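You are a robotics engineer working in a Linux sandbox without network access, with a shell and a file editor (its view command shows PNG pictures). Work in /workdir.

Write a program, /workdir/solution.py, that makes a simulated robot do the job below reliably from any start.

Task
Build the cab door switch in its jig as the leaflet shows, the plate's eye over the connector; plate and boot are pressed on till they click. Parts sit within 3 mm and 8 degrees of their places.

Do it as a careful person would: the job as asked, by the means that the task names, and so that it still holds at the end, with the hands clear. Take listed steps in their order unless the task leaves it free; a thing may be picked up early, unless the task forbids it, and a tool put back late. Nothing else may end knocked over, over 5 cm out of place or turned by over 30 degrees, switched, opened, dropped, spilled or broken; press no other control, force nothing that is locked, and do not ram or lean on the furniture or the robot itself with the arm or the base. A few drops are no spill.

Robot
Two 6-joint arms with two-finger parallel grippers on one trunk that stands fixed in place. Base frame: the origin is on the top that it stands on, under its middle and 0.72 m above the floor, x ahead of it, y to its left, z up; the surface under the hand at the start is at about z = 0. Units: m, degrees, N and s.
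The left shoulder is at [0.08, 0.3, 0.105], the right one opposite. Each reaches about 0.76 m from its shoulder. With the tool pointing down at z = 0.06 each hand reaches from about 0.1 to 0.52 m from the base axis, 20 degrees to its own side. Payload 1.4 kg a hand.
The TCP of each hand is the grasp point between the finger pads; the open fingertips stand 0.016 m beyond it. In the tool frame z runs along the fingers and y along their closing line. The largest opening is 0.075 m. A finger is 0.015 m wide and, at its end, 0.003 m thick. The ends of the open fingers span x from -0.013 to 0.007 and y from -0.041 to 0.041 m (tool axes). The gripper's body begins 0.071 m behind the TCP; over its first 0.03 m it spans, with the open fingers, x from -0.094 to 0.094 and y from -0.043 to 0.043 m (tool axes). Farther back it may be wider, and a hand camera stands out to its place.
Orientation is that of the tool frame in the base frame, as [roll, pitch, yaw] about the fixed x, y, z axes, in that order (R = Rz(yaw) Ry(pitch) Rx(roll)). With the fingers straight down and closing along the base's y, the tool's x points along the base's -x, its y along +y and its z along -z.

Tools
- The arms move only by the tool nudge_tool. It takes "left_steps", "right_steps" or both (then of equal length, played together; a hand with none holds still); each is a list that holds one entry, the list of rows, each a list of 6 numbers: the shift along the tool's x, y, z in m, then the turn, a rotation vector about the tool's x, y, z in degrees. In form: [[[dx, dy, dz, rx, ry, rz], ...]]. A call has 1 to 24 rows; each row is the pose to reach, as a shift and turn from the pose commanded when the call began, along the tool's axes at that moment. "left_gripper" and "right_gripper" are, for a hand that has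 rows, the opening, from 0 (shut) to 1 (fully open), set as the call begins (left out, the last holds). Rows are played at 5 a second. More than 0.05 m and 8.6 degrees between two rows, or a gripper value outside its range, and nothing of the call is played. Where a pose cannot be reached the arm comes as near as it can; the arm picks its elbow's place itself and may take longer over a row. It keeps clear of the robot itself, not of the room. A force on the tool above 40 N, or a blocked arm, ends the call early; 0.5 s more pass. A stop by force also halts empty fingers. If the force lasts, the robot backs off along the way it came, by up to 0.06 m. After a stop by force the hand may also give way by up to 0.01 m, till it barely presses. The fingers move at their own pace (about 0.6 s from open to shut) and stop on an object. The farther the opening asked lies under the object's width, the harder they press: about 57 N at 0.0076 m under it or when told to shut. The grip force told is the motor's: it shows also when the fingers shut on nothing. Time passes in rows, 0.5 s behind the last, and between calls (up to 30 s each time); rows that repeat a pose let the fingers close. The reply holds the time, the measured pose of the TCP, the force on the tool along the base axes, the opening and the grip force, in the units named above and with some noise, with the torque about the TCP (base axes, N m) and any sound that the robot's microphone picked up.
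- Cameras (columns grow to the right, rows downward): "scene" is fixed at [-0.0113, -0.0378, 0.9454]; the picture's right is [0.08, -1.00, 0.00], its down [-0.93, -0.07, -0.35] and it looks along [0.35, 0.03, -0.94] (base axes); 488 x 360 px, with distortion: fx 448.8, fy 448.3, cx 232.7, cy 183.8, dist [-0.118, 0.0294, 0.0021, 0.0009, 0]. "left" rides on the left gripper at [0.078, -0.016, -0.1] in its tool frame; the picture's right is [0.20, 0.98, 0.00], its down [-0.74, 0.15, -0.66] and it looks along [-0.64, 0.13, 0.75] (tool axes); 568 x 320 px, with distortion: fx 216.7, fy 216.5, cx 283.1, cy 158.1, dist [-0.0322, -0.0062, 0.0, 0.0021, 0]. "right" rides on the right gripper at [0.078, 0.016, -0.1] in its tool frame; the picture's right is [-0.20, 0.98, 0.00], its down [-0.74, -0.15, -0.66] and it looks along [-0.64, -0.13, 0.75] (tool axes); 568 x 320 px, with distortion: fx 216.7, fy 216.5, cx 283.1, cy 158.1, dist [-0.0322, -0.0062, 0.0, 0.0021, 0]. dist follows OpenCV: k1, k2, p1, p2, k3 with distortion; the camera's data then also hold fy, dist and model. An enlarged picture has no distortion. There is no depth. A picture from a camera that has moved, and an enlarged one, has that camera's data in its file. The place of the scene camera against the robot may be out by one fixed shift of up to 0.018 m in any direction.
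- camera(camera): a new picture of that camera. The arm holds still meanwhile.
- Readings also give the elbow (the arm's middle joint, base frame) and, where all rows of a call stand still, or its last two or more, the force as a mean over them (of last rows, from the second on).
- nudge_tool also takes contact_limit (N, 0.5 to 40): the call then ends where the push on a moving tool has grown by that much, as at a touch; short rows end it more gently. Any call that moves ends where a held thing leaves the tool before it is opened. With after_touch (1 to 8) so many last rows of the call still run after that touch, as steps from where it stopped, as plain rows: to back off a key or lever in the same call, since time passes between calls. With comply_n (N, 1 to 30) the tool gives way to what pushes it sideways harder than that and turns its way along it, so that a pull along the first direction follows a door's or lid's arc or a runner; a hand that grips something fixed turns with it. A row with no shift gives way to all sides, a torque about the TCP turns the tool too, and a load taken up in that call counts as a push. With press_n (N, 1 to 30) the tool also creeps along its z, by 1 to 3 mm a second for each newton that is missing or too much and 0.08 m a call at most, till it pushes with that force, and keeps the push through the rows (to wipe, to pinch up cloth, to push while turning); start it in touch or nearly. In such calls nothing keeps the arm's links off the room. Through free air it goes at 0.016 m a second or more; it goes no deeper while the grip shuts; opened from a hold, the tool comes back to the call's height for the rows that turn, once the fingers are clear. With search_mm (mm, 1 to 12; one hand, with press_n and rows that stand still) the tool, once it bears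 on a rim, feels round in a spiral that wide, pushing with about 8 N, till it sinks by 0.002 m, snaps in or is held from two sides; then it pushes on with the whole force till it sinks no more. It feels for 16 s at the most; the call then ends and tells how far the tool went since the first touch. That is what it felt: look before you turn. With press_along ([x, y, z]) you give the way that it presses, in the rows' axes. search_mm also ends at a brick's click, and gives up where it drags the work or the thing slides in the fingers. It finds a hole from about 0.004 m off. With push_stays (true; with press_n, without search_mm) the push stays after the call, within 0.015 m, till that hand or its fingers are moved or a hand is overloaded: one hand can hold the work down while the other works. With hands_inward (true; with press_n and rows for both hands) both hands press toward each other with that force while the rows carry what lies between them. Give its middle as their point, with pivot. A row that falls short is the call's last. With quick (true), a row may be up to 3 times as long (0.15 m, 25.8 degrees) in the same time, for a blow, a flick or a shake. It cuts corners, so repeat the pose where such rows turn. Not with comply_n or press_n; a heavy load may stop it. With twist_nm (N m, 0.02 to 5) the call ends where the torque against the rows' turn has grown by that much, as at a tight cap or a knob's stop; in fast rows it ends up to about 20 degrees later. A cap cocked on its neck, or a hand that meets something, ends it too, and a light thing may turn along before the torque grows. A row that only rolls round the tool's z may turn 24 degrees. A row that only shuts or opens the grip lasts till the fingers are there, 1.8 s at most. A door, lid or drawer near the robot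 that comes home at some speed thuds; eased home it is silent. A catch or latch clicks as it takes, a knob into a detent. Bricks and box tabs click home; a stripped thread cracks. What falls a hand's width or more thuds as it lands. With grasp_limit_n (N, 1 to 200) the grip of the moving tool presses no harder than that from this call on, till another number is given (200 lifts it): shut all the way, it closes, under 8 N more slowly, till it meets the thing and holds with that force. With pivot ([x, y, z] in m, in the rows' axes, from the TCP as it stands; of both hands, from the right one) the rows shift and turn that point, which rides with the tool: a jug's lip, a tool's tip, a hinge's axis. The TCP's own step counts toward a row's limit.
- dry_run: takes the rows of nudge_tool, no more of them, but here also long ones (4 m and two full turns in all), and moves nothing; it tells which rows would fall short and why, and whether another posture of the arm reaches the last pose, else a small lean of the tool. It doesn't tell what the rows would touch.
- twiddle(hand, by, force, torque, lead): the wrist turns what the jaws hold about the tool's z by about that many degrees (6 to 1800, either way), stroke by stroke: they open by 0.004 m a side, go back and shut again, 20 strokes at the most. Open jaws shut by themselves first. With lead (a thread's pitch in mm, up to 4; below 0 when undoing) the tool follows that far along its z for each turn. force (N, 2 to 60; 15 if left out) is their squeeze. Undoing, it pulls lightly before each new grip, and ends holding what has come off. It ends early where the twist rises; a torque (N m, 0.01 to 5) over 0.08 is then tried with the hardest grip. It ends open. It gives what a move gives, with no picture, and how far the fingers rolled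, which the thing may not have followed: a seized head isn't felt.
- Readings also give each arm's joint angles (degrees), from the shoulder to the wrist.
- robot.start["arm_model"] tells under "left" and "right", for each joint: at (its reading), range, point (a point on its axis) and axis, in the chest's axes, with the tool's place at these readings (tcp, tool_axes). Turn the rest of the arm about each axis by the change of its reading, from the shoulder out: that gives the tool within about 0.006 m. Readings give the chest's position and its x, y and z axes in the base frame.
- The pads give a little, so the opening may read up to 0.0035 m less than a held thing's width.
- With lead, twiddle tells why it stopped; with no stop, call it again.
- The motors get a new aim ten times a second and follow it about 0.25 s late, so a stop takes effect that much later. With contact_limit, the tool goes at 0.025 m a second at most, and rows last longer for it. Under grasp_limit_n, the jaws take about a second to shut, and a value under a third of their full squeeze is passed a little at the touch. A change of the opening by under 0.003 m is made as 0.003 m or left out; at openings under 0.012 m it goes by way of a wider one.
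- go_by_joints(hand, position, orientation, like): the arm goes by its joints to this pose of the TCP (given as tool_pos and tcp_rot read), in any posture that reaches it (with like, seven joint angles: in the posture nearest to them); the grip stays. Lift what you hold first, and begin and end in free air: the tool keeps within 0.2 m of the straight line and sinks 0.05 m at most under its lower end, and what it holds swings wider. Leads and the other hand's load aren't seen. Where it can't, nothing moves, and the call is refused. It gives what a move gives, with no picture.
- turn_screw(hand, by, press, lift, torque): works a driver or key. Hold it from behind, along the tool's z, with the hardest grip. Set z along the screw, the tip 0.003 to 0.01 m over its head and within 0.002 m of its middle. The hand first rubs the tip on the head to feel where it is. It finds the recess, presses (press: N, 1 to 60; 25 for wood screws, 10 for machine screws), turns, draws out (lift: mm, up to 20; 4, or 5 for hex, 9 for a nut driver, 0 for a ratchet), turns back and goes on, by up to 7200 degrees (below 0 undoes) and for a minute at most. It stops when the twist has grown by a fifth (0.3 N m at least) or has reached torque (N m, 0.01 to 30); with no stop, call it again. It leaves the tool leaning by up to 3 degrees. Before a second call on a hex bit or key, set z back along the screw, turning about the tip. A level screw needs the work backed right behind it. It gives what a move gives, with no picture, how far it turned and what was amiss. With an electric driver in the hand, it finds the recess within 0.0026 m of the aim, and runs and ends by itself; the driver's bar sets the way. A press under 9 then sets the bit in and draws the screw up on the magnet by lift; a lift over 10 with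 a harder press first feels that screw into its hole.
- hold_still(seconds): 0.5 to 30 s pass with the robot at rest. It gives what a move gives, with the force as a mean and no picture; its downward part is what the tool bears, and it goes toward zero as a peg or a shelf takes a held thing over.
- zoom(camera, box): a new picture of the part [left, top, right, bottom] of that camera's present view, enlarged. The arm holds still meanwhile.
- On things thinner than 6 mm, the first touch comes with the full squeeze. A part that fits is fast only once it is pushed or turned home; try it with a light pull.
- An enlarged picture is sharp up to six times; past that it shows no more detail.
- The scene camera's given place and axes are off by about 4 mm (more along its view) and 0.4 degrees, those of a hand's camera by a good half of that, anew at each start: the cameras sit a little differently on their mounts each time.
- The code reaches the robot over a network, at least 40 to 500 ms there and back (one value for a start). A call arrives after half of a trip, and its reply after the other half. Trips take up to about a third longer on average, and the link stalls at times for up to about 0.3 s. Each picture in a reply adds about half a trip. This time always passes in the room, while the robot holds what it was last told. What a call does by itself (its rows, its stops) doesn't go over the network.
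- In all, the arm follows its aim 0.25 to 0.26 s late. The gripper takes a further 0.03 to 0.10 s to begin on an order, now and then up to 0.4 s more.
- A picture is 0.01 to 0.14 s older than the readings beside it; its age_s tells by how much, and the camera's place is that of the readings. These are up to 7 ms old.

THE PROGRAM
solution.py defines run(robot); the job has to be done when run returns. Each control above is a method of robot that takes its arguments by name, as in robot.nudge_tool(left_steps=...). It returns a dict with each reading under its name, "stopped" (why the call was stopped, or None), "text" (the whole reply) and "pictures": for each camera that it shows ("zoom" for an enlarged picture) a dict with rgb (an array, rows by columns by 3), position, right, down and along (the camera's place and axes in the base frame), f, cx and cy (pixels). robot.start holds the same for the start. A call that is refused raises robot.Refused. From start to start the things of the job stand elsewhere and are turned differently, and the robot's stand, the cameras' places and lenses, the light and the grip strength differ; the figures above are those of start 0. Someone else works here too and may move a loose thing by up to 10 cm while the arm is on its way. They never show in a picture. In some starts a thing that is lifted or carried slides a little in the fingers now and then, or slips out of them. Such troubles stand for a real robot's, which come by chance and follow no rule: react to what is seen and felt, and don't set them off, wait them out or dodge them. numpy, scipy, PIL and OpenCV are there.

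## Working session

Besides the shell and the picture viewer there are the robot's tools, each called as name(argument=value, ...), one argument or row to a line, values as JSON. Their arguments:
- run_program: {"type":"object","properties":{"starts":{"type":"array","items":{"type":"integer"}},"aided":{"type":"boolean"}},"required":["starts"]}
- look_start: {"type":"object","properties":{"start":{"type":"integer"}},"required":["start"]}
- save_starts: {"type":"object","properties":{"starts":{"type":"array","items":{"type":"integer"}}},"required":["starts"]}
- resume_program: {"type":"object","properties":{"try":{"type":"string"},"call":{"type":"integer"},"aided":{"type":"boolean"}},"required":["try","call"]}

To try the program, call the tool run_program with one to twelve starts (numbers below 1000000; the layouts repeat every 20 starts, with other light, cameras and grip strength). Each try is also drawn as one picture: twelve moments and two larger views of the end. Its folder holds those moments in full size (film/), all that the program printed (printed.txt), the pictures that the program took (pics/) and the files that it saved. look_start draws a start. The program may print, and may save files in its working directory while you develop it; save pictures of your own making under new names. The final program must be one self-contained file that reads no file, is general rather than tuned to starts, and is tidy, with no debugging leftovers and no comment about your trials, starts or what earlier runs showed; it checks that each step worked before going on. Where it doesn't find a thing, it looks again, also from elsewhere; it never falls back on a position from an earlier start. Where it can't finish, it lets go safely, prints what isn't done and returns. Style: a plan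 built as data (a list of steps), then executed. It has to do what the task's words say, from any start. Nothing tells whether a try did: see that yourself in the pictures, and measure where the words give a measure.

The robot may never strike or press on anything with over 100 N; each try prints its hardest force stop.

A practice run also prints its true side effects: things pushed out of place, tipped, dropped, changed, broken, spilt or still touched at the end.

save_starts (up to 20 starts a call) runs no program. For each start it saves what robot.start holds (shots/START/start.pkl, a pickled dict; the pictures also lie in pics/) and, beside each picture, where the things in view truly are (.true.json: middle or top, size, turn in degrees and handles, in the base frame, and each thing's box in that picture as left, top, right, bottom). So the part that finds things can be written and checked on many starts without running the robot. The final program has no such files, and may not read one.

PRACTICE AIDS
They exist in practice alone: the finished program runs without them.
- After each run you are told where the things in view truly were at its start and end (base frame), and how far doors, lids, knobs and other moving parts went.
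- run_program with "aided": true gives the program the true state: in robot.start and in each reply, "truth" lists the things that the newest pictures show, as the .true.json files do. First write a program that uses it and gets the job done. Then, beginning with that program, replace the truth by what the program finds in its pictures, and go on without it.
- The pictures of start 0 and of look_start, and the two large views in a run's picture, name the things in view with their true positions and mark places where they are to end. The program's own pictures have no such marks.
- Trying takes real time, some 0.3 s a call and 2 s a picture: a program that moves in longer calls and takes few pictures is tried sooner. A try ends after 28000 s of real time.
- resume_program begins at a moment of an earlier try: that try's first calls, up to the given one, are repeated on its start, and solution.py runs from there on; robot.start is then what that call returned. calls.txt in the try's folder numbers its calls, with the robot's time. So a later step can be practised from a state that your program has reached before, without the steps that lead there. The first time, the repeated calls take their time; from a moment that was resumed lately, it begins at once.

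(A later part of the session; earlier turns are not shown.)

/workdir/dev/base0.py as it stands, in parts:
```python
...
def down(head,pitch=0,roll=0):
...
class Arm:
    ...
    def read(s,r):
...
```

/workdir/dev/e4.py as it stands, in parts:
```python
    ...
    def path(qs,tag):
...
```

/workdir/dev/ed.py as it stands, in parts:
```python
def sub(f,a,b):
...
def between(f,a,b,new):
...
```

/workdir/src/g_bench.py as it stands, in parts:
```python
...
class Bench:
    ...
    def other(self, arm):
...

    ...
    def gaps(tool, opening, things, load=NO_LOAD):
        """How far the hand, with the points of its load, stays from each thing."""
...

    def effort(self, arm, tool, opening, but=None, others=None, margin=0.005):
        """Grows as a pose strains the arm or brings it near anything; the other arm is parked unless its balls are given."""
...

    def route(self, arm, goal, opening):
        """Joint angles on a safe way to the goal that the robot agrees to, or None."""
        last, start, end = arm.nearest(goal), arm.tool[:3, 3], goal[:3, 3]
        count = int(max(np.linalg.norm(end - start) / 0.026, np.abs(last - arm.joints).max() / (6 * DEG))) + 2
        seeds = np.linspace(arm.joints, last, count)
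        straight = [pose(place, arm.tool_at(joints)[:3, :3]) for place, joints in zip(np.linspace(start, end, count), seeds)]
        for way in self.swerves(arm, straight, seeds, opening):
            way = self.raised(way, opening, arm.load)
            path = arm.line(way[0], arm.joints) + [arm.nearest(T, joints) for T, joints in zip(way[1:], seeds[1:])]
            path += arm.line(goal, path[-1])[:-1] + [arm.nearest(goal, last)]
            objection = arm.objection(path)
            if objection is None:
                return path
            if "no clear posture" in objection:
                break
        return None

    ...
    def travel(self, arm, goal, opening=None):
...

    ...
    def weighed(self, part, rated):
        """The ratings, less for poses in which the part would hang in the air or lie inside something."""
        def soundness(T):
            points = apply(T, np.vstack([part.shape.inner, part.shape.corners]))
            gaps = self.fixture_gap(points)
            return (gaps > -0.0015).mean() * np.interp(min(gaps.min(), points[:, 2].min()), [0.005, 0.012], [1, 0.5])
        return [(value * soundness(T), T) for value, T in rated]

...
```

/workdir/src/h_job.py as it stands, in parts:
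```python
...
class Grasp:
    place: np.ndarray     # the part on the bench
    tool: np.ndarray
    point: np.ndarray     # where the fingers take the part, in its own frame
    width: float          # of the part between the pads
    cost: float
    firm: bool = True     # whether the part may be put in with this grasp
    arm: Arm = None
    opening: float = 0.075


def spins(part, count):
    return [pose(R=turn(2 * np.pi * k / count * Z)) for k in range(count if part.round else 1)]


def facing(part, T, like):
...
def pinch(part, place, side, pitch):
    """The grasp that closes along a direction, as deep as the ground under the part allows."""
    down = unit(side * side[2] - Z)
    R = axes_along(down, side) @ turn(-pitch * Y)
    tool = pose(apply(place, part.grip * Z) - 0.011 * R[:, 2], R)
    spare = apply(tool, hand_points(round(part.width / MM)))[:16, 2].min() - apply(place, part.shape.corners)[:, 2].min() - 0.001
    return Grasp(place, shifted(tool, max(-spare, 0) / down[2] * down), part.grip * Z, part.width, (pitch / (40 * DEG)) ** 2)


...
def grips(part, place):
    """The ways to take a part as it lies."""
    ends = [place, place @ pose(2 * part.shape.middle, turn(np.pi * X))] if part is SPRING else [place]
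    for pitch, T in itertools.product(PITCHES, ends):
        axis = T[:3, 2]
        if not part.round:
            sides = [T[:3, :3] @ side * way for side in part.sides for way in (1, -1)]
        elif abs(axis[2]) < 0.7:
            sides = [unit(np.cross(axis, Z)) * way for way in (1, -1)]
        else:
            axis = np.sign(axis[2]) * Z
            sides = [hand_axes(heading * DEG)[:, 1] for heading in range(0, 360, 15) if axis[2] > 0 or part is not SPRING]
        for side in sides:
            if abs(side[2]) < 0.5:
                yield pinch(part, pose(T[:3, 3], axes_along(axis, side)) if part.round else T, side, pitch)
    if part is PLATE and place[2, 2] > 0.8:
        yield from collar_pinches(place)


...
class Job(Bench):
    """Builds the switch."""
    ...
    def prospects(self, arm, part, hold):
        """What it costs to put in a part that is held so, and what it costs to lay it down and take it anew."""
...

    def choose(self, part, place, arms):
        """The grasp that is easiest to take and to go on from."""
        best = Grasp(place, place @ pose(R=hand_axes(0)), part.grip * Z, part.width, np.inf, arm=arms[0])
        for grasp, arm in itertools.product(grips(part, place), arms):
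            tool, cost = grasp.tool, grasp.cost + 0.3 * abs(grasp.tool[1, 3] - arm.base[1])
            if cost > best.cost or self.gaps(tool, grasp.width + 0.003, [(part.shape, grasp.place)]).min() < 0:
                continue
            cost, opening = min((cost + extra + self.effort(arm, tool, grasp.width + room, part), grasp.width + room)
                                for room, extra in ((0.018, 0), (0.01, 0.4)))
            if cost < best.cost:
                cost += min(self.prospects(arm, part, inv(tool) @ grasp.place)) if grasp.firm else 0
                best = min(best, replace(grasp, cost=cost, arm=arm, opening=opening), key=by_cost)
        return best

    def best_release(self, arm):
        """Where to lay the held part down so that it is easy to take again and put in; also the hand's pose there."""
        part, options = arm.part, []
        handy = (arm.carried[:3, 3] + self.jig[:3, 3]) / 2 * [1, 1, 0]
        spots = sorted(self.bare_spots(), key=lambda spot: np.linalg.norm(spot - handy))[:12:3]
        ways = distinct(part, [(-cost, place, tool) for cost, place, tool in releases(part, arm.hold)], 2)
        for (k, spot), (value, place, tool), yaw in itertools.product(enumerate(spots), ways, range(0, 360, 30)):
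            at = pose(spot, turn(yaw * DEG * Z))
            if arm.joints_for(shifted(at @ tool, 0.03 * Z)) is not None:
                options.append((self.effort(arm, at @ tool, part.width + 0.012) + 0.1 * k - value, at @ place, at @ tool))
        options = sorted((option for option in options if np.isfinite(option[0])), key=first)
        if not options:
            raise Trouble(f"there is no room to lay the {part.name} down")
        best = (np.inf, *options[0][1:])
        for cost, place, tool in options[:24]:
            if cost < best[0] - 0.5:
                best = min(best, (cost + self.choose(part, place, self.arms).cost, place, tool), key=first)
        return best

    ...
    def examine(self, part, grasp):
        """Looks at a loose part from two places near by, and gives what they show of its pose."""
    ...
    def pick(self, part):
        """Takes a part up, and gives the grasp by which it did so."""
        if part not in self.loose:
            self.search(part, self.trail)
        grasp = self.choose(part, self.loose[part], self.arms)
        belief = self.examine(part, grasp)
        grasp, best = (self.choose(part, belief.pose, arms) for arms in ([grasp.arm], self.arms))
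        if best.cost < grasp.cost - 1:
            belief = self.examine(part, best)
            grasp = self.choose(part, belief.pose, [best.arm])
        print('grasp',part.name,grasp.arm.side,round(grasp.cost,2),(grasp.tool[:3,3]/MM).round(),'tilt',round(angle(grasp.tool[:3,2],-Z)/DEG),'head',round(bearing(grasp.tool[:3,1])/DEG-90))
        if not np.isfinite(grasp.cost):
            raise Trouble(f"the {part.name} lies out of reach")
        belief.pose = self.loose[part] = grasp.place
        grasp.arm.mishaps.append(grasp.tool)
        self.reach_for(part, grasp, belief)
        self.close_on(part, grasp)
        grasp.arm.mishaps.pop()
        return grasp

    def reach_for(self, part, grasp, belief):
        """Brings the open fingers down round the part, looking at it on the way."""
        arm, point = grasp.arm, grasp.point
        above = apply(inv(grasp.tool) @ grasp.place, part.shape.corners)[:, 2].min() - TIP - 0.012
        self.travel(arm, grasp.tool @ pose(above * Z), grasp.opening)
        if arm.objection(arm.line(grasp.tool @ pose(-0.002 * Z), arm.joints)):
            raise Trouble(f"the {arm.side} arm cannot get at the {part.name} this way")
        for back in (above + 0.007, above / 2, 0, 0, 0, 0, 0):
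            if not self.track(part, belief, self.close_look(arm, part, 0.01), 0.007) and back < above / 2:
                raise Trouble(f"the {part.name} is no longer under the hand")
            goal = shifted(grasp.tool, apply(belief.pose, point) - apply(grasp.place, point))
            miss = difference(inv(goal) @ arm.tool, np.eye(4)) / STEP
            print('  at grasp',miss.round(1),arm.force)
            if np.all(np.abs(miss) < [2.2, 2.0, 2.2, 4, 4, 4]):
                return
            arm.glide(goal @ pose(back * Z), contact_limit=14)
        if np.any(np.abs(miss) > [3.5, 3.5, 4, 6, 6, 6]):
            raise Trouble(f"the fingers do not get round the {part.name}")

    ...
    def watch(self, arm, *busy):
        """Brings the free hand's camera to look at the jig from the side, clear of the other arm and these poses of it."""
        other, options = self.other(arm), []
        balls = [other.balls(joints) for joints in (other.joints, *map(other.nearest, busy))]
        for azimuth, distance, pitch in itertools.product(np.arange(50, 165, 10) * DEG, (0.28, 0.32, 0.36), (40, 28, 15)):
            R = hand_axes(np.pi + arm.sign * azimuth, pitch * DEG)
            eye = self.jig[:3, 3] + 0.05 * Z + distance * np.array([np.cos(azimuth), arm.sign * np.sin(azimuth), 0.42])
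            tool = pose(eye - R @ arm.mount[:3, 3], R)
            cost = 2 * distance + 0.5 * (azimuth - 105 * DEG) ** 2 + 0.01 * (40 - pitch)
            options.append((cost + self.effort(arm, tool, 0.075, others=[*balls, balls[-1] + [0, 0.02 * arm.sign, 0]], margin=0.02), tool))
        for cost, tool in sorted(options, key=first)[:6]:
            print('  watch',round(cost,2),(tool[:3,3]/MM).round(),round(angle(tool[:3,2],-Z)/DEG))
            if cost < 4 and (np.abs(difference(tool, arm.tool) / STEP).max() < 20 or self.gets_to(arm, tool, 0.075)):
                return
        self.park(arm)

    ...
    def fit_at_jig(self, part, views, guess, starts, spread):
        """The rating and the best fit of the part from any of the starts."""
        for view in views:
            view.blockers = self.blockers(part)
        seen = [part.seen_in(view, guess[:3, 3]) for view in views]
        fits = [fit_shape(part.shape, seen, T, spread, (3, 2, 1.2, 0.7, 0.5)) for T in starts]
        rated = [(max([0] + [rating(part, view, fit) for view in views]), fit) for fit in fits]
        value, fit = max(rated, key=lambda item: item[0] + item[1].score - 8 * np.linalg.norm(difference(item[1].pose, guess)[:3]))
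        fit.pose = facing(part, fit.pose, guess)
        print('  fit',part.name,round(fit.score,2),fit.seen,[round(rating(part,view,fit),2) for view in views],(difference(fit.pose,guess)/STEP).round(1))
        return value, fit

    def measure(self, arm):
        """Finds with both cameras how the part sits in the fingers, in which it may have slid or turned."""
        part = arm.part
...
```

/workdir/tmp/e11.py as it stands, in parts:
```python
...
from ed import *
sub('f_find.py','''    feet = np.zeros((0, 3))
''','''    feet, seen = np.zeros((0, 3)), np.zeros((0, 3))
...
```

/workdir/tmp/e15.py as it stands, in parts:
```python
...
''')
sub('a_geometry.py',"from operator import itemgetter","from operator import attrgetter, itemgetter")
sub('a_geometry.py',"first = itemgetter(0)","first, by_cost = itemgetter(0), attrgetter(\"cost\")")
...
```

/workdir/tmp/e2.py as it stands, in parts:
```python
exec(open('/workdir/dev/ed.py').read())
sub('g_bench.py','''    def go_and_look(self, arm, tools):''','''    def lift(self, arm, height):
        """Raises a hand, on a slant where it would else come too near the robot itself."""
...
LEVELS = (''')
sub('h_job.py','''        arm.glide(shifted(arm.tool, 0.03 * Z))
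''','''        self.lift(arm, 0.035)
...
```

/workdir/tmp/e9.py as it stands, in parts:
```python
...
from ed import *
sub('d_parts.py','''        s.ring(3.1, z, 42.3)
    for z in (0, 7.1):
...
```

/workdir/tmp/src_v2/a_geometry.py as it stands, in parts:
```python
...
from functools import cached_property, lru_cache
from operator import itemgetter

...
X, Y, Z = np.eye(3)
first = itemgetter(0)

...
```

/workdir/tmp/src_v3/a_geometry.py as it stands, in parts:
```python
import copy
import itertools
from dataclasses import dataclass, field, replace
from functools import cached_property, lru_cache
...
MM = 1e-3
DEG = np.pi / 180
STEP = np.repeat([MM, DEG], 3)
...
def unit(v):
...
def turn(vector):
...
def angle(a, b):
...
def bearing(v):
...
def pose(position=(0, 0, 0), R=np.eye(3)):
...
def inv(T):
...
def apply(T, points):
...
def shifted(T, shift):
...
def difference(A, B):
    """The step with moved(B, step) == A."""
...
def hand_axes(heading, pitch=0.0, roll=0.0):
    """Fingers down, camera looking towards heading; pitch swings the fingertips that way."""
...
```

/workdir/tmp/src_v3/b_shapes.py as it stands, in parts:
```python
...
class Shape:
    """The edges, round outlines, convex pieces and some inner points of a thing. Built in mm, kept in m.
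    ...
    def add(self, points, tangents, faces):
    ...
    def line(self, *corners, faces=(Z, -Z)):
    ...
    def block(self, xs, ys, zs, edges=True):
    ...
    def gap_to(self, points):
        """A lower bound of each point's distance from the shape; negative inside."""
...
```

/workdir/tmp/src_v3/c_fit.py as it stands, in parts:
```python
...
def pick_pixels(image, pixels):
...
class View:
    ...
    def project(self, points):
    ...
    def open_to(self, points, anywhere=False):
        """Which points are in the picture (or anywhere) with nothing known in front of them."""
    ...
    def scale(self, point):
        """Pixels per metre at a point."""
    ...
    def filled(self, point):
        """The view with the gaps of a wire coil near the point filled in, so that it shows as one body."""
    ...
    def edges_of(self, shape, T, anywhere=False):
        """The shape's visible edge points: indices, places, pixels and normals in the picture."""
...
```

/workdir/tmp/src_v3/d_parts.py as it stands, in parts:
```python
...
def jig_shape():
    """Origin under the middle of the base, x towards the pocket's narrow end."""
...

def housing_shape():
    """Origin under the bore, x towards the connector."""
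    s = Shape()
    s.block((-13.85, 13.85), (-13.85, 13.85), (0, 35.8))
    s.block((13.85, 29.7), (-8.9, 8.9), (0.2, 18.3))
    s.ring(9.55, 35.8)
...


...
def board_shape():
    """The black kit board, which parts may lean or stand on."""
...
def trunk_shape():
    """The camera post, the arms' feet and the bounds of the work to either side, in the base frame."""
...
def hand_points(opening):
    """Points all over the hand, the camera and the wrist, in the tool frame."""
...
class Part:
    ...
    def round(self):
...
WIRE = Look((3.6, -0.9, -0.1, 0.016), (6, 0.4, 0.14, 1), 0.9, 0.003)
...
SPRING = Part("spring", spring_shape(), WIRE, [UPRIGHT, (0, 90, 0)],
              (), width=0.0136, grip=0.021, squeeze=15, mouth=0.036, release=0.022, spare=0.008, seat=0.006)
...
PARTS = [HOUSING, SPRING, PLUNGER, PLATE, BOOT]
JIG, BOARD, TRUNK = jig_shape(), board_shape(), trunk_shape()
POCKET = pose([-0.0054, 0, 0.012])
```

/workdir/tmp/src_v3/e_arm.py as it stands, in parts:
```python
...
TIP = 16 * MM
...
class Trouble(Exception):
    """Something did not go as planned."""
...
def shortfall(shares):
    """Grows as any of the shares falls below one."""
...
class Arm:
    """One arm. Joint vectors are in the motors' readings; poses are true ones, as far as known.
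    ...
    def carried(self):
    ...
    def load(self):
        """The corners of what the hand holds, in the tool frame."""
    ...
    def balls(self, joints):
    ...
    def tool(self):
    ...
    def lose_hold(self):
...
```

View /workdir/tmp/a.png

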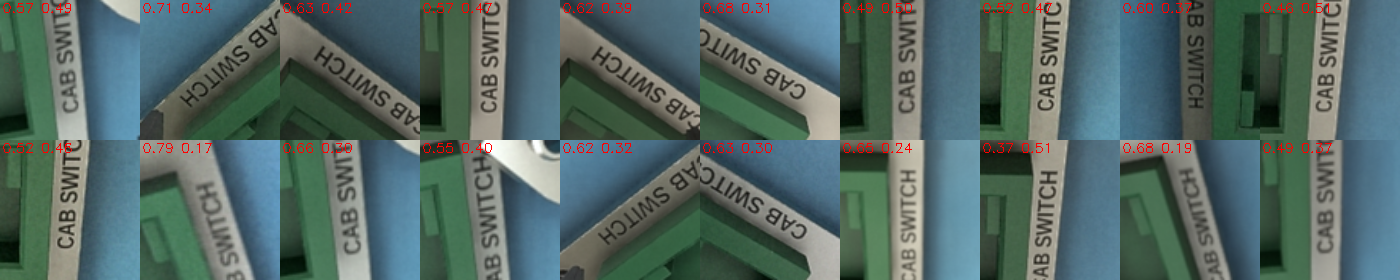

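```bash
cd /workdir && cat > dev/moves.py <<'E'
import sys,pickle,glob,numpy as np
N={'brown switch housing':'H','coil spring':'S','white plunger':'P','steel switch plate':'T','black rubber boot':'B'}
for f in sorted(glob.glob('/workdir/runs/%s/log.pkl'%sys.argv[1])):
    L=pickle.load(open(f,'rb')); last={}; out=[]
    for i,e in enumerate(L):
        for t in e['r'].get('truth',[]):
            n=N.get(t['name'])
            if not n: continue
            v=np.r_[np.array(t['centre'])*1000,t['tilt']]
            if n in last and np.linalg.norm((v-last[n])[:2])>20 and v[2]<24 and last[n][2]<24: out.append(f"{n}@{i} {last[n].round().astype(int).tolist()}>{v.round().astype(int).tolist()}")
            last[n]=v
        if 'held thing left' in e['r'].get('text',''): out.append(f"SLIP@{i}")
    if out: print(f.split('/')[-2],*out[:6])
E
python dev/moves.py '02[0-9]_*' | tr -d ' ' | sed 's/\([HSPTB]@\|SLIP\)/ \1/g' | cut -c1-190
```

```text
020_start134 H@45[159,-106,18,0]>[132,-53,18,0]
020_start139 SLIP@184
021_start147 P@112[170,-136,15,0]>[186,-214,7,97]
024_start167 T@276[122,203,15,15]>[126,232,20,68] T@279[126,233,19,68]>[149,232,11,174]
025_start167 SLIP@159 P@209[170,-136,15,0]>[233,-111,7,97]
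025_start187 H@62[351,-65,18,0]>[379,6,18,0]
026_start167 H@59[351,-65,18,0]>[367,-10,18,0] H@60[367,-10,18,0]>[377,23,18,0] T@312[114,190,17,17]>[97,174,10,24]
026_start187 T@331[126,208,9,1]>[172,230,10,3] T@411[173,225,8,0]>[223,217,8,0]
028_start247 S@109[295,110,13,0]>[340,26,13,0]
029_start204 H@63[113,-131,18,0]>[67,-72,18,0]
029_start205 H@60[368,-103,18,0]>[392,-151,18,0] H@61[392,-151,18,0]>[406,-178,18,0]
029_start209 SLIP@77 SLIP@233 S@234[275,-81,7,90]>[325,-197,7,90] S@235[325,-197,7,90]>[335,-222,7,90] S@236[335,-222,7,90]>[346,-247,7,90]
029_start247 P@143[170,-136,15,0]>[88,-161,11,68]
```

```bash
cd /workdir && sed -n 1,22p src/a_geometry.py && cat > tmp/e3.py <<'E'
exec(open('/workdir/dev/ed.py').read())
sub('f_find.py','''    return value


def shows_spring(''','''    if part.look is WIRE:
        value = min(value * np.interp(coil_contrast(view, fit.pose), [0, 0.35], [0.75, 1.4]), 1)
    return value


def coil_contrast(view, spring):
    """How much more fine detail shows within the outline of a spring at this pose than just outside it."""
    wiry, inner = view.filled(spring[:3, 3]).tone[:, :, 1:], apply(spring, SPRING.shape.inner)
    _, _, pixels, normals = view.edges_of(SPRING.shape, spring, anywhere=True)
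    sides = [pick_pixels(wiry, pixels + way * 0.0025 * view.scale(spring[:3, 3]) * normals)[:, 0] for way in (1, -1)]
    return np.percentile(pick_pixels(wiry, view.project(inner[view.open_to(inner)]))[:, 0], 25) - np.median(np.minimum(*sides))


def shows_spring(''')
sub('g_bench.py','''        """The ratings, less for poses in which the part would hang in the air or lie inside something."""
''','''        """The ratings, less where the part would hang in the air or lie inside something, or the jig's lettering looks like a coil."""
''')
sub('g_bench.py','''            return (gaps > -0.0015).mean() * np.interp(min(gaps.min(), points[:, 2].min()), [0.005, 0.012], [1, 0.5])
''','''            lettering = part is SPRING and LETTERING.gap_to(apply(inv(self.jig) @ T, [part.shape.middle]))[0] < 0.012
            support = np.interp(min(gaps.min(), points[:, 2].min()), [0.005, 0.012], [1, 0.5])
            return (gaps > -0.0015).mean() * support * (0.55 if lettering else 1)
''')
sub('d_parts.py','''def housing_shape():''','''def lettering_shape():
    """The strip of the jig's base that bears its name."""
    s = Shape()
    s.block((-28, 28), (-34, -27), (9, 11), edges=False)
    return s


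def housing_shape():''')
sub('d_parts.py','''JIG, BOARD, TRUNK = jig_shape(), board_shape(), trunk_shape()''','''JIG, LETTERING, BOARD, TRUNK = jig_shape(), lettering_shape(), board_shape(), trunk_shape()''')
sub('h_job.py','''        value, fit = max(rated, key=lambda item: item[0] + item[1].score - 8 * np.linalg.norm(difference(item[1].pose, guess)[:3]))
        fit.pose = facing(part, fit.pose, guess)
''','''        for fit in fits:
            fit.pose = facing(part, fit.pose, guess)
        value, fit = max(rated, key=lambda item: item[0] + item[1].score - 0.012 * np.linalg.norm(difference(item[1].pose, guess) / STEP))
''')
sub('h_job.py','''        balls = [other.balls(joints) for joints in (other.joints, *map(other.nearest, busy))]
''','''        balls = [other.balls(joints) for joints in (other.joints, *map(other.nearest, busy))]
        target = self.jig[:3, 3] + 0.06 * Z
        body = np.vstack([apply(tool, hand_points(0)[hand_points(0)[:, 2] < -0.05]) for tool in (other.tool, *busy)]) - target
''')
sub('h_job.py','''            cost = 2 * distance + 0.5 * (azimuth - 105 * DEG) ** 2 + 0.01 * (40 - pitch)
''','''            sight = unit(eye - target)
            beside = np.linalg.norm(body - np.outer(np.maximum(body @ sight, 0), sight), axis=1).min()
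            cost = 2 * distance + 0.5 * (azimuth - 105 * DEG) ** 2 + 0.01 * (40 - pitch) + 1.5 * shortfall([beside / 0.035])
''')
sub('h_job.py','''            sides = [unit(np.cross(axis, Z)) * way for way in (1, -1)]
''','''            sides = [turn(roll * DEG * axis) @ unit(np.cross(axis, Z)) * way for way in (1, -1) for roll in (0, -22, 22)]
''')
sub('h_job.py','''    return Grasp(place, shifted(tool, max(-spare, 0) / down[2] * down), part.grip * Z, part.width, (pitch / (40 * DEG)) ** 2)
''','''    cost = (pitch / (40 * DEG)) ** 2 + (5 * side[2] ** 2 if part.round else 0)
    return Grasp(place, shifted(tool, max(-spare, 0) / down[2] * down), part.grip * Z, part.width, cost)
''')
between('h_job.py','    def choose(self','    def best_release(','''    def grasps(self, part, place, arms):
        """The grasps within reach, those first that are easiest to take and to go on from; costs are reckoned as needed."""
        def taking(grasp):
            if self.gaps(grasp.tool, grasp.width + 0.003, [(part.shape, grasp.place)]).min() < 0:
                return np.inf
            extra, grasp.opening = min((extra + self.effort(grasp.arm, grasp.tool, grasp.width + room, part), grasp.width + room)
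                                       for room, extra in ((0.018, 0), (0.01, 0.4)))
            return extra

        def going_on(grasp):
            return min(self.prospects(grasp.arm, part, inv(grasp.tool) @ grasp.place)) if grasp.firm else 0
        queue = sorted((grasp.cost + 0.3 * abs(grasp.tool[1, 3] - arm.base[1]), k, [taking, going_on], replace(grasp, arm=arm))
                       for k, (grasp, arm) in enumerate(itertools.product(grips(part, place), arms)))
        while queue and np.isfinite(queue[0][0]):
            cost, k, terms, grasp = heapq.heappop(queue)
            if terms:
                heapq.heappush(queue, (cost + terms[0](grasp), k, terms[1:], grasp))
            else:
                yield replace(grasp, cost=cost)

    def choose(self, part, place, arms):
        """The easiest grasp; its cost is endless if there is none."""
        none = Grasp(place, place @ pose(R=hand_axes(0)), part.grip * Z, part.width, np.inf, arm=arms[int(place[1, 3] > 0) - 1])
        return next(self.grasps(part, place, arms), none)

    def agreed_grasp(self, part, place, arm):
        """The easiest grasp of an arm to which the robot agrees to go."""
        refused = []
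        for grasp in self.grasps(part, place, [arm]):
            if not any(angle(grasp.tool[:3, 2], T[:3, 2]) + angle(grasp.tool[:3, 1], T[:3, 1]) < 14 * DEG for T in refused):
                if self.route(arm, grasp.above(part), grasp.opening, grasp.tool @ pose(0.002 * Z)):
                    return grasp
                refused.append(grasp.tool)
                arm.mishaps.append(grasp.tool)
                if len(refused) > 15:
                    break
        raise Trouble(f"the {part.name} lies out of reach of the {arm.side} hand")

''')
between('h_job.py','''        grasp, best = (self.choose(part, belief.pose, arms)''','''        belief.pose = self.loose[part] = grasp.place''','''        own, best = (self.choose(part, belief.pose, arms) for arms in ([grasp.arm], self.arms))
        if best.cost < own.cost - 1:
            grasp, belief = best, self.examine(part, best)
        grasp = self.agreed_grasp(part, belief.pose, grasp.arm)
        print('grasp',part.name,grasp.arm.side,round(grasp.cost,2),(grasp.tool[:3,3]/MM).round(),'tilt',round(angle(grasp.tool[:3,2],-Z)/DEG),'head',round(bearing(grasp.tool[:3,1])/DEG-90))
''')
sub('h_job.py','''        above = apply(inv(grasp.tool) @ grasp.place, part.shape.corners)[:, 2].min() - TIP - 0.012
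        self.travel(arm, grasp.tool @ pose(above * Z), grasp.opening)
        if arm.objection(arm.line(grasp.tool @ pose(-0.002 * Z), arm.joints)):
            raise Trouble(f"the {arm.side} arm cannot get at the {part.name} this way")
''','''        above = (inv(grasp.tool) @ grasp.above(part))[2, 3]
        self.travel(arm, grasp.above(part), grasp.opening)
''')
sub('h_job.py','''    opening: float = 0.075

''','''    opening: float = 0.075

    def above(self, part):
        """The pose from which the fingers go straight in."""
        return self.tool @ pose((apply(inv(self.tool) @ self.place, part.shape.corners)[:, 2].min() - TIP - 0.012) * Z)

''')
sub('g_bench.py','''    def route(self, arm, goal, opening):
        """Joint angles on a safe way to the goal that the robot agrees to, or None."""''','''    def route(self, arm, goal, opening, *onward):
        """Joint angles on a safe way to the goal, and straight on to further poses, that the robot agrees to; or None."""''')
sub('g_bench.py','''            objection = arm.objection(path)
''','''            for tool in onward:
                path += arm.line(tool, path[-1])
            objection = arm.objection(path)
''')
sub('a_geometry.py','import itertools\n','import heapq\nimport itertools\n')
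E
python tmp/e3.py && bash dev/mk.sh && python dev/names.py
```

```text
import copy
import itertools
from dataclasses import dataclass, field, replace
from functools import cached_property, lru_cache
from operator import attrgetter, itemgetter

import cv2
import numpy as np
from scipy.ndimage import maximum_filter1d
from scipy.optimize import least_squares
from scipy.spatial import ConvexHull
from scipy.spatial.distance import cdist
from scipy.spatial.transform import Rotation

MM = 1e-3
DEG = np.pi / 180
STEP = np.repeat([MM, DEG], 3)
X, Y, Z = np.eye(3)
first, by_cost = itemgetter(0), attrgetter("cost")


# ---------------------------------------------------------------- poses (4 x 4 matrices)
2111 solution.py
undefined RESUME in __init__
unused globals ['by_cost']
unused methods {'__getattr__'}
unknown attrs set()
```

```bash
cd /workdir && cat > tmp/e4.py <<'E'
exec(open('/workdir/dev/ed.py').read())
sub('h_job.py','''        none = Grasp(place, place @ pose(R=hand_axes(0)), part.grip * Z, part.width, np.inf, arm=arms[int(place[1, 3] > 0) - 1])
        return next(self.grasps(part, place, arms), none)
''','''        arm = max(arms, key=lambda arm: arm.sign * place[1, 3])
        return next(self.grasps(part, place, arms), Grasp(place, pose(place[:3, 3], hand_axes(0)), Z, part.width, np.inf, arm=arm))
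''')
sub('a_geometry.py','from operator import attrgetter, itemgetter','from operator import itemgetter')
sub('a_geometry.py','first, by_cost = itemgetter(0), attrgetter("cost")','first = itemgetter(0)')
E
python tmp/e4.py; cat > dev/inject.py <<'E'

# development only: lets parts go on the way to the jig
_rng=[None]; _dropped=set(); _armed={}
_play0=Arm.play
def _play(self,aims,opening=None,**options):
    if _armed.get('arm') is self and self.part is not None and len(aims)>3:
        k=int(_armed['share']*(len(aims)-4)); _armed.clear()
        if k: _play0(self,aims[:k],opening,**options)
        _play0(self,aims[k:k+3],self.span+0.012)
        print('  INJECTED drop of',self.part.name,(self.carried[:3,3]/MM).round())
        _play0(self,[self.aim],0.0)
        self.lose_hold()
    return _play0(self,aims,opening,**options)
Arm.play=_play
_put_in0=Job.put_in
def _put_in(self,arm):
    if _rng[0] is None: _rng[0]=np.random.default_rng(int(arm.lens['rgb'].sum())%100003)
    if arm.part.name not in _dropped and _rng[0].random()<DROP_CHANCE.get(arm.part.name,0):
        _armed.update(arm=arm,share=_rng[0].uniform(*DROP_SHARE))
    _dropped.add(arm.part.name)
    return _put_in0(self,arm)
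Job.put_in=_put_in
E
echo "DROP_CHANCE=dict(housing=0.6,spring=0.6,plunger=0.7,plate=0.6,boot=0.8); DROP_SHARE=(0.0,0.8)" > dev/drop_a.py; bash dev/mk.sh dev/drop_a.py dev/inject.py; python dev/names.py
```

```text
2134 solution.py
undefined RESUME in __init__
unused globals []
unused methods {'__getattr__'}
unknown attrs set()
```

run_program(
  starts=[211,212,213,214,215,216,217,218],
  aided=true,
)

```text
start 211: the program ran to its end; ended at 1061 s after 564 calls; force stops 0; side effects: none; picture: runs/030_start211/film.png
truly, at the start (base frame, m): brown switch housing middle [0.157, -0.163, 0.018], turned -129.0 degrees; coil spring middle [0.345, -0.048, 0.013], turned 171.0 degrees; steel switch plate middle [0.228, -0.019, 0.01], turned 111.0 degrees; black rubber boot middle [0.351, -0.12, 0.011], turned -136.0 degrees; boot tip middle [0.338, 0.26, 0.018], slid to 0.0 (shut 0.0, open 0.004); boot tip middle [0.328, 0.33, 0.018], slid to 0.0 (shut 0.0, open 0.004); grey switch cover middle [0.351, 0.256, 0.008], turned -16.0 degrees; grey switch cover middle [0.342, 0.331, 0.008], turned 6.0 degrees; red thumb screw middle [0.368, 0.44, 0.024], turned -90.0 degrees; grey switch cover middle [0.241, 0.258, 0.008], turned 11.0 degrees; grey switch cover middle [0.232, 0.323, 0.008], turned -10.0 degrees; red thumb screw middle [0.368, 0.48, 0.024], turned -90.0 degrees; small kit board middle [0.288, 0.145, 0.011], turned -90.0 degrees; screw holder middle [0.368, 0.5, 0.008], turned -90.0 degrees; red thumb screw middle [0.368, 0.52, 0.024], turned -90.0 degrees; leaflet middle [0.537, 0.5, 0.133], turned -90.0 degrees
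truly, at the end (base frame, m): brown switch housing middle [0.268, 0.012, 0.03], turned -90.0 degrees; steel switch plate middle [0.268, 0.002, 0.047], turned -90.0 degrees; black rubber boot middle [0.268, 0.02, 0.061], turned -117.0 degrees; grey switch cover middle [0.232, 0.323, 0.008], turned -10.0 degrees; grey switch cover middle [0.241, 0.258, 0.008], turned 11.0 degrees; boot tip middle [0.328, 0.33, 0.018], slid to 0.0 (shut 0.0, open 0.004); grey switch cover middle [0.342, 0.331, 0.008], turned 6.0 degrees; boot tip middle [0.338, 0.26, 0.018], slid to 0.0 (shut 0.0, open 0.004); grey switch cover middle [0.351, 0.256, 0.008], turned -16.0 degrees; red thumb screw middle [0.368, 0.44, 0.024], turned -90.0 degrees; red thumb screw middle [0.368, 0.48, 0.024], turned -90.0 degrees; small kit board middle [0.288, 0.145, 0.011], turned -90.0 degrees; screw holder middle [0.368, 0.5, 0.008], turned -90.0 degrees; red thumb screw middle [0.368, 0.52, 0.024], turned -90.0 degrees; leaflet middle [0.537, 0.5, 0.133], turned -90.0 degrees; blue door switch middle [0.227, 0.691, 0.018], turned -90.0 degrees
truly, parts that move: boot tip slides from 0 (shut) to 4 (open) mm: 0 at the start, 0 to 0 on the way, 0 at the end
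troubles 5 The switch is built.
calls 565 pics 172 cpu 212

start 212: the program ran to its end; ended at 3205 s after 1099 calls; force stops 0; side effects: none; picture: runs/030_start212/film.png
truly, at the start (base frame, m): brown switch housing middle [0.197, -0.151, 0.018], turned 81.0 degrees; coil spring middle [0.3, -0.094, 0.013], turned -131.0 degrees; white plunger middle [0.309, 0.071, 0.015], turned 145.0 degrees; steel switch plate middle [0.282, -0.009, 0.009], turned 17.0 degrees; black rubber boot middle [0.208, -0.081, 0.011], turned 165.0 degrees; grey switch cover middle [0.301, 0.256, 0.008], turned -16.0 degrees; grey switch cover middle [0.292, 0.331, 0.008], turned 6.0 degrees; red thumb screw middle [0.318, 0.44, 0.024], turned -90.0 degrees; red thumb screw middle [0.318, 0.48, 0.024], turned -90.0 degrees; leaflet middle [0.487, 0.5, 0.133], turned -90.0 degrees; grey switch cover middle [0.191, 0.258, 0.008], turned 11.0 degrees; screw holder middle [0.318, 0.5, 0.008], turned -90.0 degrees; grey switch cover middle [0.182, 0.323, 0.008], turned -10.0 degrees; small kit board middle [0.238, 0.145, 0.011], turned -90.0 degrees; red thumb screw middle [0.318, 0.52, 0.024], turned -90.0 degrees; leaflet middle [0.483, -0.013, 0.133], turned -92.0 degrees
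truly, at the end (base frame, m): brown switch housing middle [0.218, 0.012, 0.03], turned -90.0 degrees; white plunger middle [0.218, 0.021, 0.052], turned -36.0 degrees; steel switch plate middle [0.245, 0.004, 0.027], turned -39.0 degrees; black rubber boot middle [0.208, -0.081, 0.011], turned 165.0 degrees; grey switch cover middle [0.182, 0.323, 0.008], turned -10.0 degrees; grey switch cover middle [0.292, 0.331, 0.008], turned 6.0 degrees; grey switch cover middle [0.191, 0.258, 0.008], turned 11.0 degrees; grey switch cover middle [0.301, 0.256, 0.008], turned -16.0 degrees; red thumb screw middle [0.318, 0.44, 0.024], turned -90.0 degrees; red thumb screw middle [0.318, 0.48, 0.024], turned -90.0 degrees; small kit board middle [0.238, 0.145, 0.011], turned -90.0 degrees; screw holder middle [0.318, 0.5, 0.008], turned -90.0 degrees; red thumb screw middle [0.318, 0.52, 0.024], turned -90.0 degrees; leaflet middle [0.487, 0.5, 0.133], turned -90.0 degrees; switch carrier middle [0.243, 0.7, 0.008], turned -90.0 degrees; blue door switch middle [0.309, 0.691, 0.018], turned -90.0 degrees
truly, parts that move: boot tip slides from 0 (shut) to 4 (open) mm: 0 at the start, 0 to 0 on the way, 0 at the end
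troubles 11 Not done: put the plate on, its eye over the connector; pres
calls 1100 pics 386 cpu 1928

start 213: the program ran to its end; ended at 915 s after 571 calls; force stops 0; side effects: none; picture: runs/030_start213/film.png
truly, at the start (base frame, m): brown switch housing middle [0.187, -0.074, 0.018], turned 124.0 degrees; coil spring middle [0.278, -0.008, 0.013], turned 36.0 degrees; white plunger middle [0.228, -0.13, 0.015], turned 38.0 degrees; steel switch plate middle [0.273, 0.237, 0.006], turned 113.0 degrees; black rubber boot middle [0.289, 0.057, 0.011], turned -8.0 degrees; boot tip middle [0.256, 0.288, 0.018], slid to 0.0 (shut 0.0, open 0.004); grey switch cover middle [0.268, 0.283, 0.008], turned -22.0 degrees; boot tip middle [0.278, 0.38, 0.018], slid to 0.0 (shut 0.0, open 0.004); grey switch cover middle [0.292, 0.381, 0.008], turned 6.0 degrees; grey switch cover middle [0.191, 0.308, 0.008], turned 11.0 degrees; grey switch cover middle [0.182, 0.373, 0.008], turned -10.0 degrees; boot tip middle [0.168, 0.375, 0.018], slid to 0.0 (shut 0.0, open 0.004); small kit board middle [0.195, 0.179, 0.011], turned -96.0 degrees; red thumb screw middle [0.318, 0.49, 0.024], turned -90.0 degrees; red thumb screw middle [0.318, 0.53, 0.024], turned -90.0 degrees; screw holder middle [0.318, 0.55, 0.008], turned -90.0 degrees
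truly, at the end (base frame, m): brown switch housing middle [0.218, 0.062, 0.03], turned -90.0 degrees; coil spring middle [0.219, 0.07, 0.031], turned 37.0 degrees; steel switch plate middle [0.218, 0.052, 0.047], turned -90.0 degrees; black rubber boot middle [0.218, 0.07, 0.061], turned -51.0 degrees; boot tip middle [0.256, 0.288, 0.018], slid to 0.0 (shut 0.0, open 0.004); boot tip middle [0.168, 0.375, 0.018], slid to 0.0 (shut 0.0, open 0.004); grey switch cover middle [0.191, 0.308, 0.008], turned 11.0 degrees; boot tip middle [0.278, 0.38, 0.018], slid to 0.0 (shut 0.0, open 0.004); grey switch cover middle [0.182, 0.373, 0.008], turned -10.0 degrees; grey switch cover middle [0.268, 0.283, 0.008], turned -22.0 degrees; grey switch cover middle [0.292, 0.381, 0.008], turned 6.0 degrees; small kit board middle [0.195, 0.179, 0.011], turned -96.0 degrees; red thumb screw middle [0.318, 0.49, 0.024], turned -90.0 degrees; red thumb screw middle [0.318, 0.53, 0.024], turned -90.0 degrees; screw holder middle [0.318, 0.55, 0.008], turned -90.0 degrees; red thumb screw middle [0.318, 0.57, 0.024], turned -90.0 degrees
truly, parts that move: boot tip slides from 0 (shut) to 4 (open) mm: 0 at the start, 0 to 0 on the way, 0 at the end
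troubles 5 The switch is built.
calls 572 pics 165 cpu 202

start 214: the program ran to its end; ended at 671 s after 407 calls; force stops 0; side effects: none; picture: runs/030_start214/film.png
truly, at the start (base frame, m): brown switch housing middle [0.159, -0.106, 0.018], turned 60.0 degrees; coil spring middle [0.252, 0.0, 0.023], turned -90.0 degrees; white plunger middle [0.1, 0.099, 0.015], turned 118.0 degrees; steel switch plate middle [0.106, 0.011, 0.006], turned -147.0 degrees; black rubber boot middle [0.233, -0.105, 0.011], turned -44.0 degrees; boot tip middle [0.288, 0.26, 0.018], slid to 0.0 (shut 0.0, open 0.004); grey switch cover middle [0.301, 0.256, 0.008], turned -16.0 degrees; boot tip middle [0.278, 0.33, 0.018], slid to 0.0 (shut 0.0, open 0.004); grey switch cover middle [0.292, 0.331, 0.008], turned 6.0 degrees; small kit board middle [0.238, 0.145, 0.011], turned -90.0 degrees; leaflet middle [0.406, -0.102, 0.133], turned -90.0 degrees; grey switch cover middle [0.191, 0.258, 0.008], turned 11.0 degrees; red thumb screw middle [0.318, 0.44, 0.024], turned -90.0 degrees; grey switch cover middle [0.182, 0.323, 0.008], turned -10.0 degrees; red thumb screw middle [0.318, 0.48, 0.024], turned -90.0 degrees; leaflet middle [0.487, 0.5, 0.133], turned -90.0 degrees
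truly, at the end (base frame, m): brown switch housing middle [0.218, 0.012, 0.03], turned -90.0 degrees; steel switch plate middle [0.218, 0.002, 0.047], turned -90.0 degrees; black rubber boot middle [0.218, 0.02, 0.061], turned -64.0 degrees; boot tip middle [0.278, 0.33, 0.018], slid to 0.0 (shut 0.0, open 0.004); grey switch cover middle [0.182, 0.323, 0.008], turned -10.0 degrees; grey switch cover middle [0.292, 0.331, 0.008], turned 6.0 degrees; grey switch cover middle [0.191, 0.258, 0.008], turned 11.0 degrees; boot tip middle [0.288, 0.26, 0.018], slid to 0.0 (shut 0.0, open 0.004); grey switch cover middle [0.301, 0.256, 0.008], turned -16.0 degrees; red thumb screw middle [0.318, 0.44, 0.024], turned -90.0 degrees; red thumb screw middle [0.318, 0.48, 0.024], turned -90.0 degrees; small kit board middle [0.238, 0.145, 0.011], turned -90.0 degrees; screw holder middle [0.318, 0.5, 0.008], turned -90.0 degrees; red thumb screw middle [0.318, 0.52, 0.024], turned -90.0 degrees; leaflet middle [0.406, -0.102, 0.133], turned -90.0 degrees; leaflet middle [0.487, 0.5, 0.133], turned -90.0 degrees
truly, parts that move: boot tip slides from 0 (shut) to 4 (open) mm: 0 at the start, 0 to 0 on the way, 0 at the end
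troubles 3 The switch is built.
calls 408 pics 121 cpu 149

start 215: the program ran to its end; ended at 826 s after 507 calls; force stops 0; side effects: none; picture: runs/030_start215/film.png
truly, at the start (base frame, m): brown switch housing middle [0.227, 0.099, 0.018], turned -75.0 degrees; coil spring middle [0.207, 0.04, 0.013], turned 28.0 degrees; white plunger middle [0.402, 0.021, 0.015], turned -163.0 degrees; steel switch plate middle [0.406, -0.046, 0.006], turned 94.0 degrees; black rubber boot middle [0.302, -0.092, 0.011], turned 58.0 degrees; boot tip middle [0.388, 0.26, 0.018], slid to 0.0 (shut 0.0, open 0.004); boot tip middle [0.378, 0.33, 0.018], slid to 0.0 (shut 0.0, open 0.004); grey switch cover middle [0.401, 0.256, 0.008], turned -16.0 degrees; grey switch cover middle [0.392, 0.331, 0.008], turned 6.0 degrees; grey switch cover middle [0.291, 0.258, 0.008], turned 11.0 degrees; grey switch cover middle [0.282, 0.323, 0.008], turned -10.0 degrees; boot tip middle [0.268, 0.325, 0.018], slid to 0.0 (shut 0.0, open 0.004); red thumb screw middle [0.418, 0.44, 0.024], turned -90.0 degrees; small kit board middle [0.338, 0.145, 0.011], turned -90.0 degrees; red thumb screw middle [0.418, 0.48, 0.024], turned -90.0 degrees; screw holder middle [0.418, 0.5, 0.008], turned -90.0 degrees
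truly, at the end (base frame, m): brown switch housing middle [0.318, 0.012, 0.03], turned -90.0 degrees; white plunger middle [0.318, 0.02, 0.052], turned 166.0 degrees; steel switch plate middle [0.318, 0.002, 0.047], turned -90.0 degrees; black rubber boot middle [0.318, 0.02, 0.061], turned 80.0 degrees; boot tip middle [0.268, 0.325, 0.018], slid to 0.0 (shut 0.0, open 0.004); grey switch cover middle [0.282, 0.323, 0.008], turned -10.0 degrees; grey switch cover middle [0.291, 0.258, 0.008], turned 11.0 degrees; boot tip middle [0.378, 0.33, 0.018], slid to 0.0 (shut 0.0, open 0.004); grey switch cover middle [0.392, 0.331, 0.008], turned 6.0 degrees; boot tip middle [0.388, 0.26, 0.018], slid to 0.0 (shut 0.0, open 0.004); grey switch cover middle [0.401, 0.256, 0.008], turned -16.0 degrees; red thumb screw middle [0.418, 0.44, 0.024], turned -90.0 degrees; small kit board middle [0.338, 0.145, 0.011], turned -90.0 degrees; red thumb screw middle [0.418, 0.48, 0.024], turned -90.0 degrees; screw holder middle [0.418, 0.5, 0.008], turned -90.0 degrees; red thumb screw middle [0.418, 0.52, 0.024], turned -90.0 degrees
truly, parts that move: boot tip slides from 0 (shut) to 4 (open) mm: 0 at the start, 0 to 0 on the way, 0 at the end
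troubles 4 The switch is built.
calls 508 pics 161 cpu 181

start 216: the program ran to its end; ended at 2466 s after 868 calls; force stops 0; side effects: none; picture: runs/030_start216/film.png
truly, at the start (base frame, m): brown switch housing middle [0.187, -0.143, 0.018], turned -101.0 degrees; coil spring middle [0.245, -0.128, 0.013], turned -120.0 degrees; white plunger middle [0.226, 0.004, 0.015], turned -22.0 degrees; steel switch plate middle [0.368, 0.181, 0.006], turned -131.0 degrees; black rubber boot middle [0.384, -0.01, 0.011], turned -52.0 degrees; boot tip middle [0.378, 0.28, 0.018], slid to 0.0 (shut 0.0, open 0.004); grey switch cover middle [0.392, 0.281, 0.008], turned 6.0 degrees; boot tip middle [0.403, 0.231, 0.018], slid to 0.0 (shut 0.0, open 0.004); red thumb screw middle [0.418, 0.39, 0.024], turned -90.0 degrees; grey switch cover middle [0.416, 0.226, 0.008], turned -22.0 degrees; red thumb screw middle [0.418, 0.43, 0.024], turned -90.0 degrees; grey switch cover middle [0.282, 0.273, 0.008], turned -10.0 degrees; grey switch cover middle [0.291, 0.208, 0.008], turned 11.0 degrees; screw holder middle [0.418, 0.45, 0.008], turned -90.0 degrees; red thumb screw middle [0.418, 0.47, 0.024], turned -90.0 degrees; small kit board middle [0.342, 0.122, 0.011], turned -96.0 degrees
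truly, at the end (base frame, m): brown switch housing middle [0.318, -0.038, 0.03], turned -90.0 degrees; white plunger middle [0.318, -0.03, 0.052], turned -52.0 degrees; steel switch plate middle [0.339, 0.103, 0.018], turned -128.0 degrees; black rubber boot middle [0.384, -0.01, 0.011], turned -52.0 degrees; grey switch cover middle [0.282, 0.273, 0.008], turned -10.0 degrees; grey switch cover middle [0.291, 0.208, 0.008], turned 11.0 degrees; boot tip middle [0.378, 0.28, 0.018], slid to 0.0 (shut 0.0, open 0.004); grey switch cover middle [0.392, 0.281, 0.008], turned 6.0 degrees; red thumb screw middle [0.418, 0.39, 0.024], turned -90.0 degrees; boot tip middle [0.403, 0.231, 0.018], slid to 0.0 (shut 0.0, open 0.004); red thumb screw middle [0.418, 0.43, 0.024], turned -90.0 degrees; grey switch cover middle [0.416, 0.226, 0.008], turned -22.0 degrees; red thumb screw middle [0.418, 0.47, 0.024], turned -90.0 degrees; screw holder middle [0.418, 0.45, 0.008], turned -90.0 degrees; small kit board middle [0.342, 0.122, 0.011], turned -96.0 degrees; blue door switch middle [0.277, 0.641, 0.018], turned -90.0 degrees
truly, parts that move: boot tip slides from 0 (shut) to 4 (open) mm: 0 at the start, 0 to 0 on the way, 0 at the end
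troubles 10 Not done: put the plate on, its eye over the connector; pres
calls 869 pics 319 cpu 1665

start 217: the program ran to its end; ended at 1508 s after 738 calls; force stops 0; side effects: none; picture: runs/030_start217/film.png
truly, at the start (base frame, m): brown switch housing middle [0.443, -0.083, 0.018], turned 110.0 degrees; coil spring middle [0.446, 0.207, 0.013], turned 52.0 degrees; white plunger middle [0.329, -0.077, 0.015], turned 20.0 degrees; steel switch plate middle [0.226, 0.161, 0.006], turned 63.0 degrees; black rubber boot middle [0.242, 0.035, 0.011], turned -25.0 degrees; boot tip middle [0.388, 0.31, 0.018], slid to 0.0 (shut 0.0, open 0.004); grey switch cover middle [0.401, 0.306, 0.008], turned -16.0 degrees; boot tip middle [0.378, 0.38, 0.018], slid to 0.0 (shut 0.0, open 0.004); grey switch cover middle [0.392, 0.381, 0.008], turned 6.0 degrees; grey switch cover middle [0.291, 0.308, 0.008], turned 11.0 degrees; small kit board middle [0.338, 0.195, 0.011], turned -90.0 degrees; grey switch cover middle [0.282, 0.373, 0.008], turned -10.0 degrees; red thumb screw middle [0.418, 0.49, 0.024], turned -90.0 degrees; red thumb screw middle [0.418, 0.53, 0.024], turned -90.0 degrees; screw holder middle [0.418, 0.55, 0.008], turned -90.0 degrees; red thumb screw middle [0.418, 0.57, 0.024], turned -90.0 degrees
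truly, at the end (base frame, m): brown switch housing middle [0.318, 0.062, 0.03], turned -90.0 degrees; coil spring middle [0.318, 0.07, 0.031], turned 153.0 degrees; white plunger middle [0.326, -0.022, 0.015], turned 26.0 degrees; steel switch plate middle [0.226, 0.161, 0.006], turned 63.0 degrees; black rubber boot middle [0.242, 0.035, 0.011], turned -25.0 degrees; boot tip middle [0.278, 0.305, 0.018], slid to 0.0 (shut 0.0, open 0.004); boot tip middle [0.268, 0.375, 0.018], slid to 0.0 (shut 0.0, open 0.004); grey switch cover middle [0.282, 0.373, 0.008], turned -10.0 degrees; grey switch cover middle [0.291, 0.308, 0.008], turned 11.0 degrees; boot tip middle [0.378, 0.38, 0.018], slid to 0.0 (shut 0.0, open 0.004); boot tip middle [0.388, 0.31, 0.018], slid to 0.0 (shut 0.0, open 0.004); grey switch cover middle [0.392, 0.381, 0.008], turned 6.0 degrees; small kit board middle [0.338, 0.195, 0.011], turned -90.0 degrees; grey switch cover middle [0.401, 0.306, 0.008], turned -16.0 degrees; red thumb screw middle [0.418, 0.49, 0.024], turned -90.0 degrees; red thumb screw middle [0.418, 0.53, 0.024], turned -90.0 degrees
truly, parts that move: boot tip slides from 0 (shut) to 4 (open) mm: 0 at the start, 0 to 0 on the way, 0 at the end
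troubles 12 Not done: put the plunger on the spring; put the plate on, i
calls 739 pics 258 cpu 369

start 218: the program ran to its end; ended at 1038 s after 574 calls; force stops 1, the hardest at 40 N; side effects: none; picture: runs/030_start218/film.png
truly, at the start (base frame, m): brown switch housing middle [0.14, -0.025, 0.018], turned -141.0 degrees; coil spring middle [0.254, 0.259, 0.013], turned 91.0 degrees; white plunger middle [0.308, -0.038, 0.015], turned -96.0 degrees; steel switch plate middle [0.196, 0.061, 0.006], turned -158.0 degrees; black rubber boot middle [0.267, -0.117, 0.011], turned -5.0 degrees; boot tip middle [0.338, 0.31, 0.018], slid to 0.0 (shut 0.0, open 0.004); grey switch cover middle [0.351, 0.306, 0.008], turned -16.0 degrees; boot tip middle [0.328, 0.38, 0.018], slid to 0.0 (shut 0.0, open 0.004); grey switch cover middle [0.342, 0.381, 0.008], turned 6.0 degrees; small kit board middle [0.288, 0.195, 0.011], turned -90.0 degrees; grey switch cover middle [0.241, 0.308, 0.008], turned 11.0 degrees; boot tip middle [0.228, 0.305, 0.018], slid to 0.0 (shut 0.0, open 0.004); grey switch cover middle [0.232, 0.373, 0.008], turned -10.0 degrees; red thumb screw middle [0.368, 0.49, 0.024], turned -90.0 degrees; red thumb screw middle [0.368, 0.53, 0.024], turned -90.0 degrees; screw holder middle [0.368, 0.55, 0.008], turned -90.0 degrees
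truly, at the end (base frame, m): brown switch housing middle [0.268, 0.062, 0.03], turned -90.0 degrees; steel switch plate middle [0.268, 0.052, 0.047], turned -90.0 degrees; black rubber boot middle [0.268, 0.07, 0.061], turned 1.0 degrees; boot tip middle [0.228, 0.305, 0.018], slid to 0.0 (shut 0.0, open 0.004); grey switch cover middle [0.241, 0.308, 0.008], turned 11.0 degrees; grey switch cover middle [0.232, 0.373, 0.008], turned -10.0 degrees; boot tip middle [0.328, 0.38, 0.018], slid to 0.0 (shut 0.0, open 0.004); boot tip middle [0.338, 0.31, 0.018], slid to 0.0 (shut 0.0, open 0.004); grey switch cover middle [0.342, 0.381, 0.008], turned 6.0 degrees; grey switch cover middle [0.351, 0.306, 0.008], turned -16.0 degrees; small kit board middle [0.288, 0.195, 0.011], turned -90.0 degrees; red thumb screw middle [0.368, 0.49, 0.024], turned -90.0 degrees; red thumb screw middle [0.368, 0.53, 0.024], turned -90.0 degrees; screw holder middle [0.368, 0.55, 0.008], turned -90.0 degrees; red thumb screw middle [0.368, 0.57, 0.024], turned -90.0 degrees; leaflet middle [0.537, 0.55, 0.133], turned -90.0 degrees
truly, parts that move: boot tip slides from 0 (shut) to 4 (open) mm: 0 at the start, 0 to 0 on the way, 0 at the end
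troubles 8 The switch is built.
calls 575 pics 162 cpu 240
```

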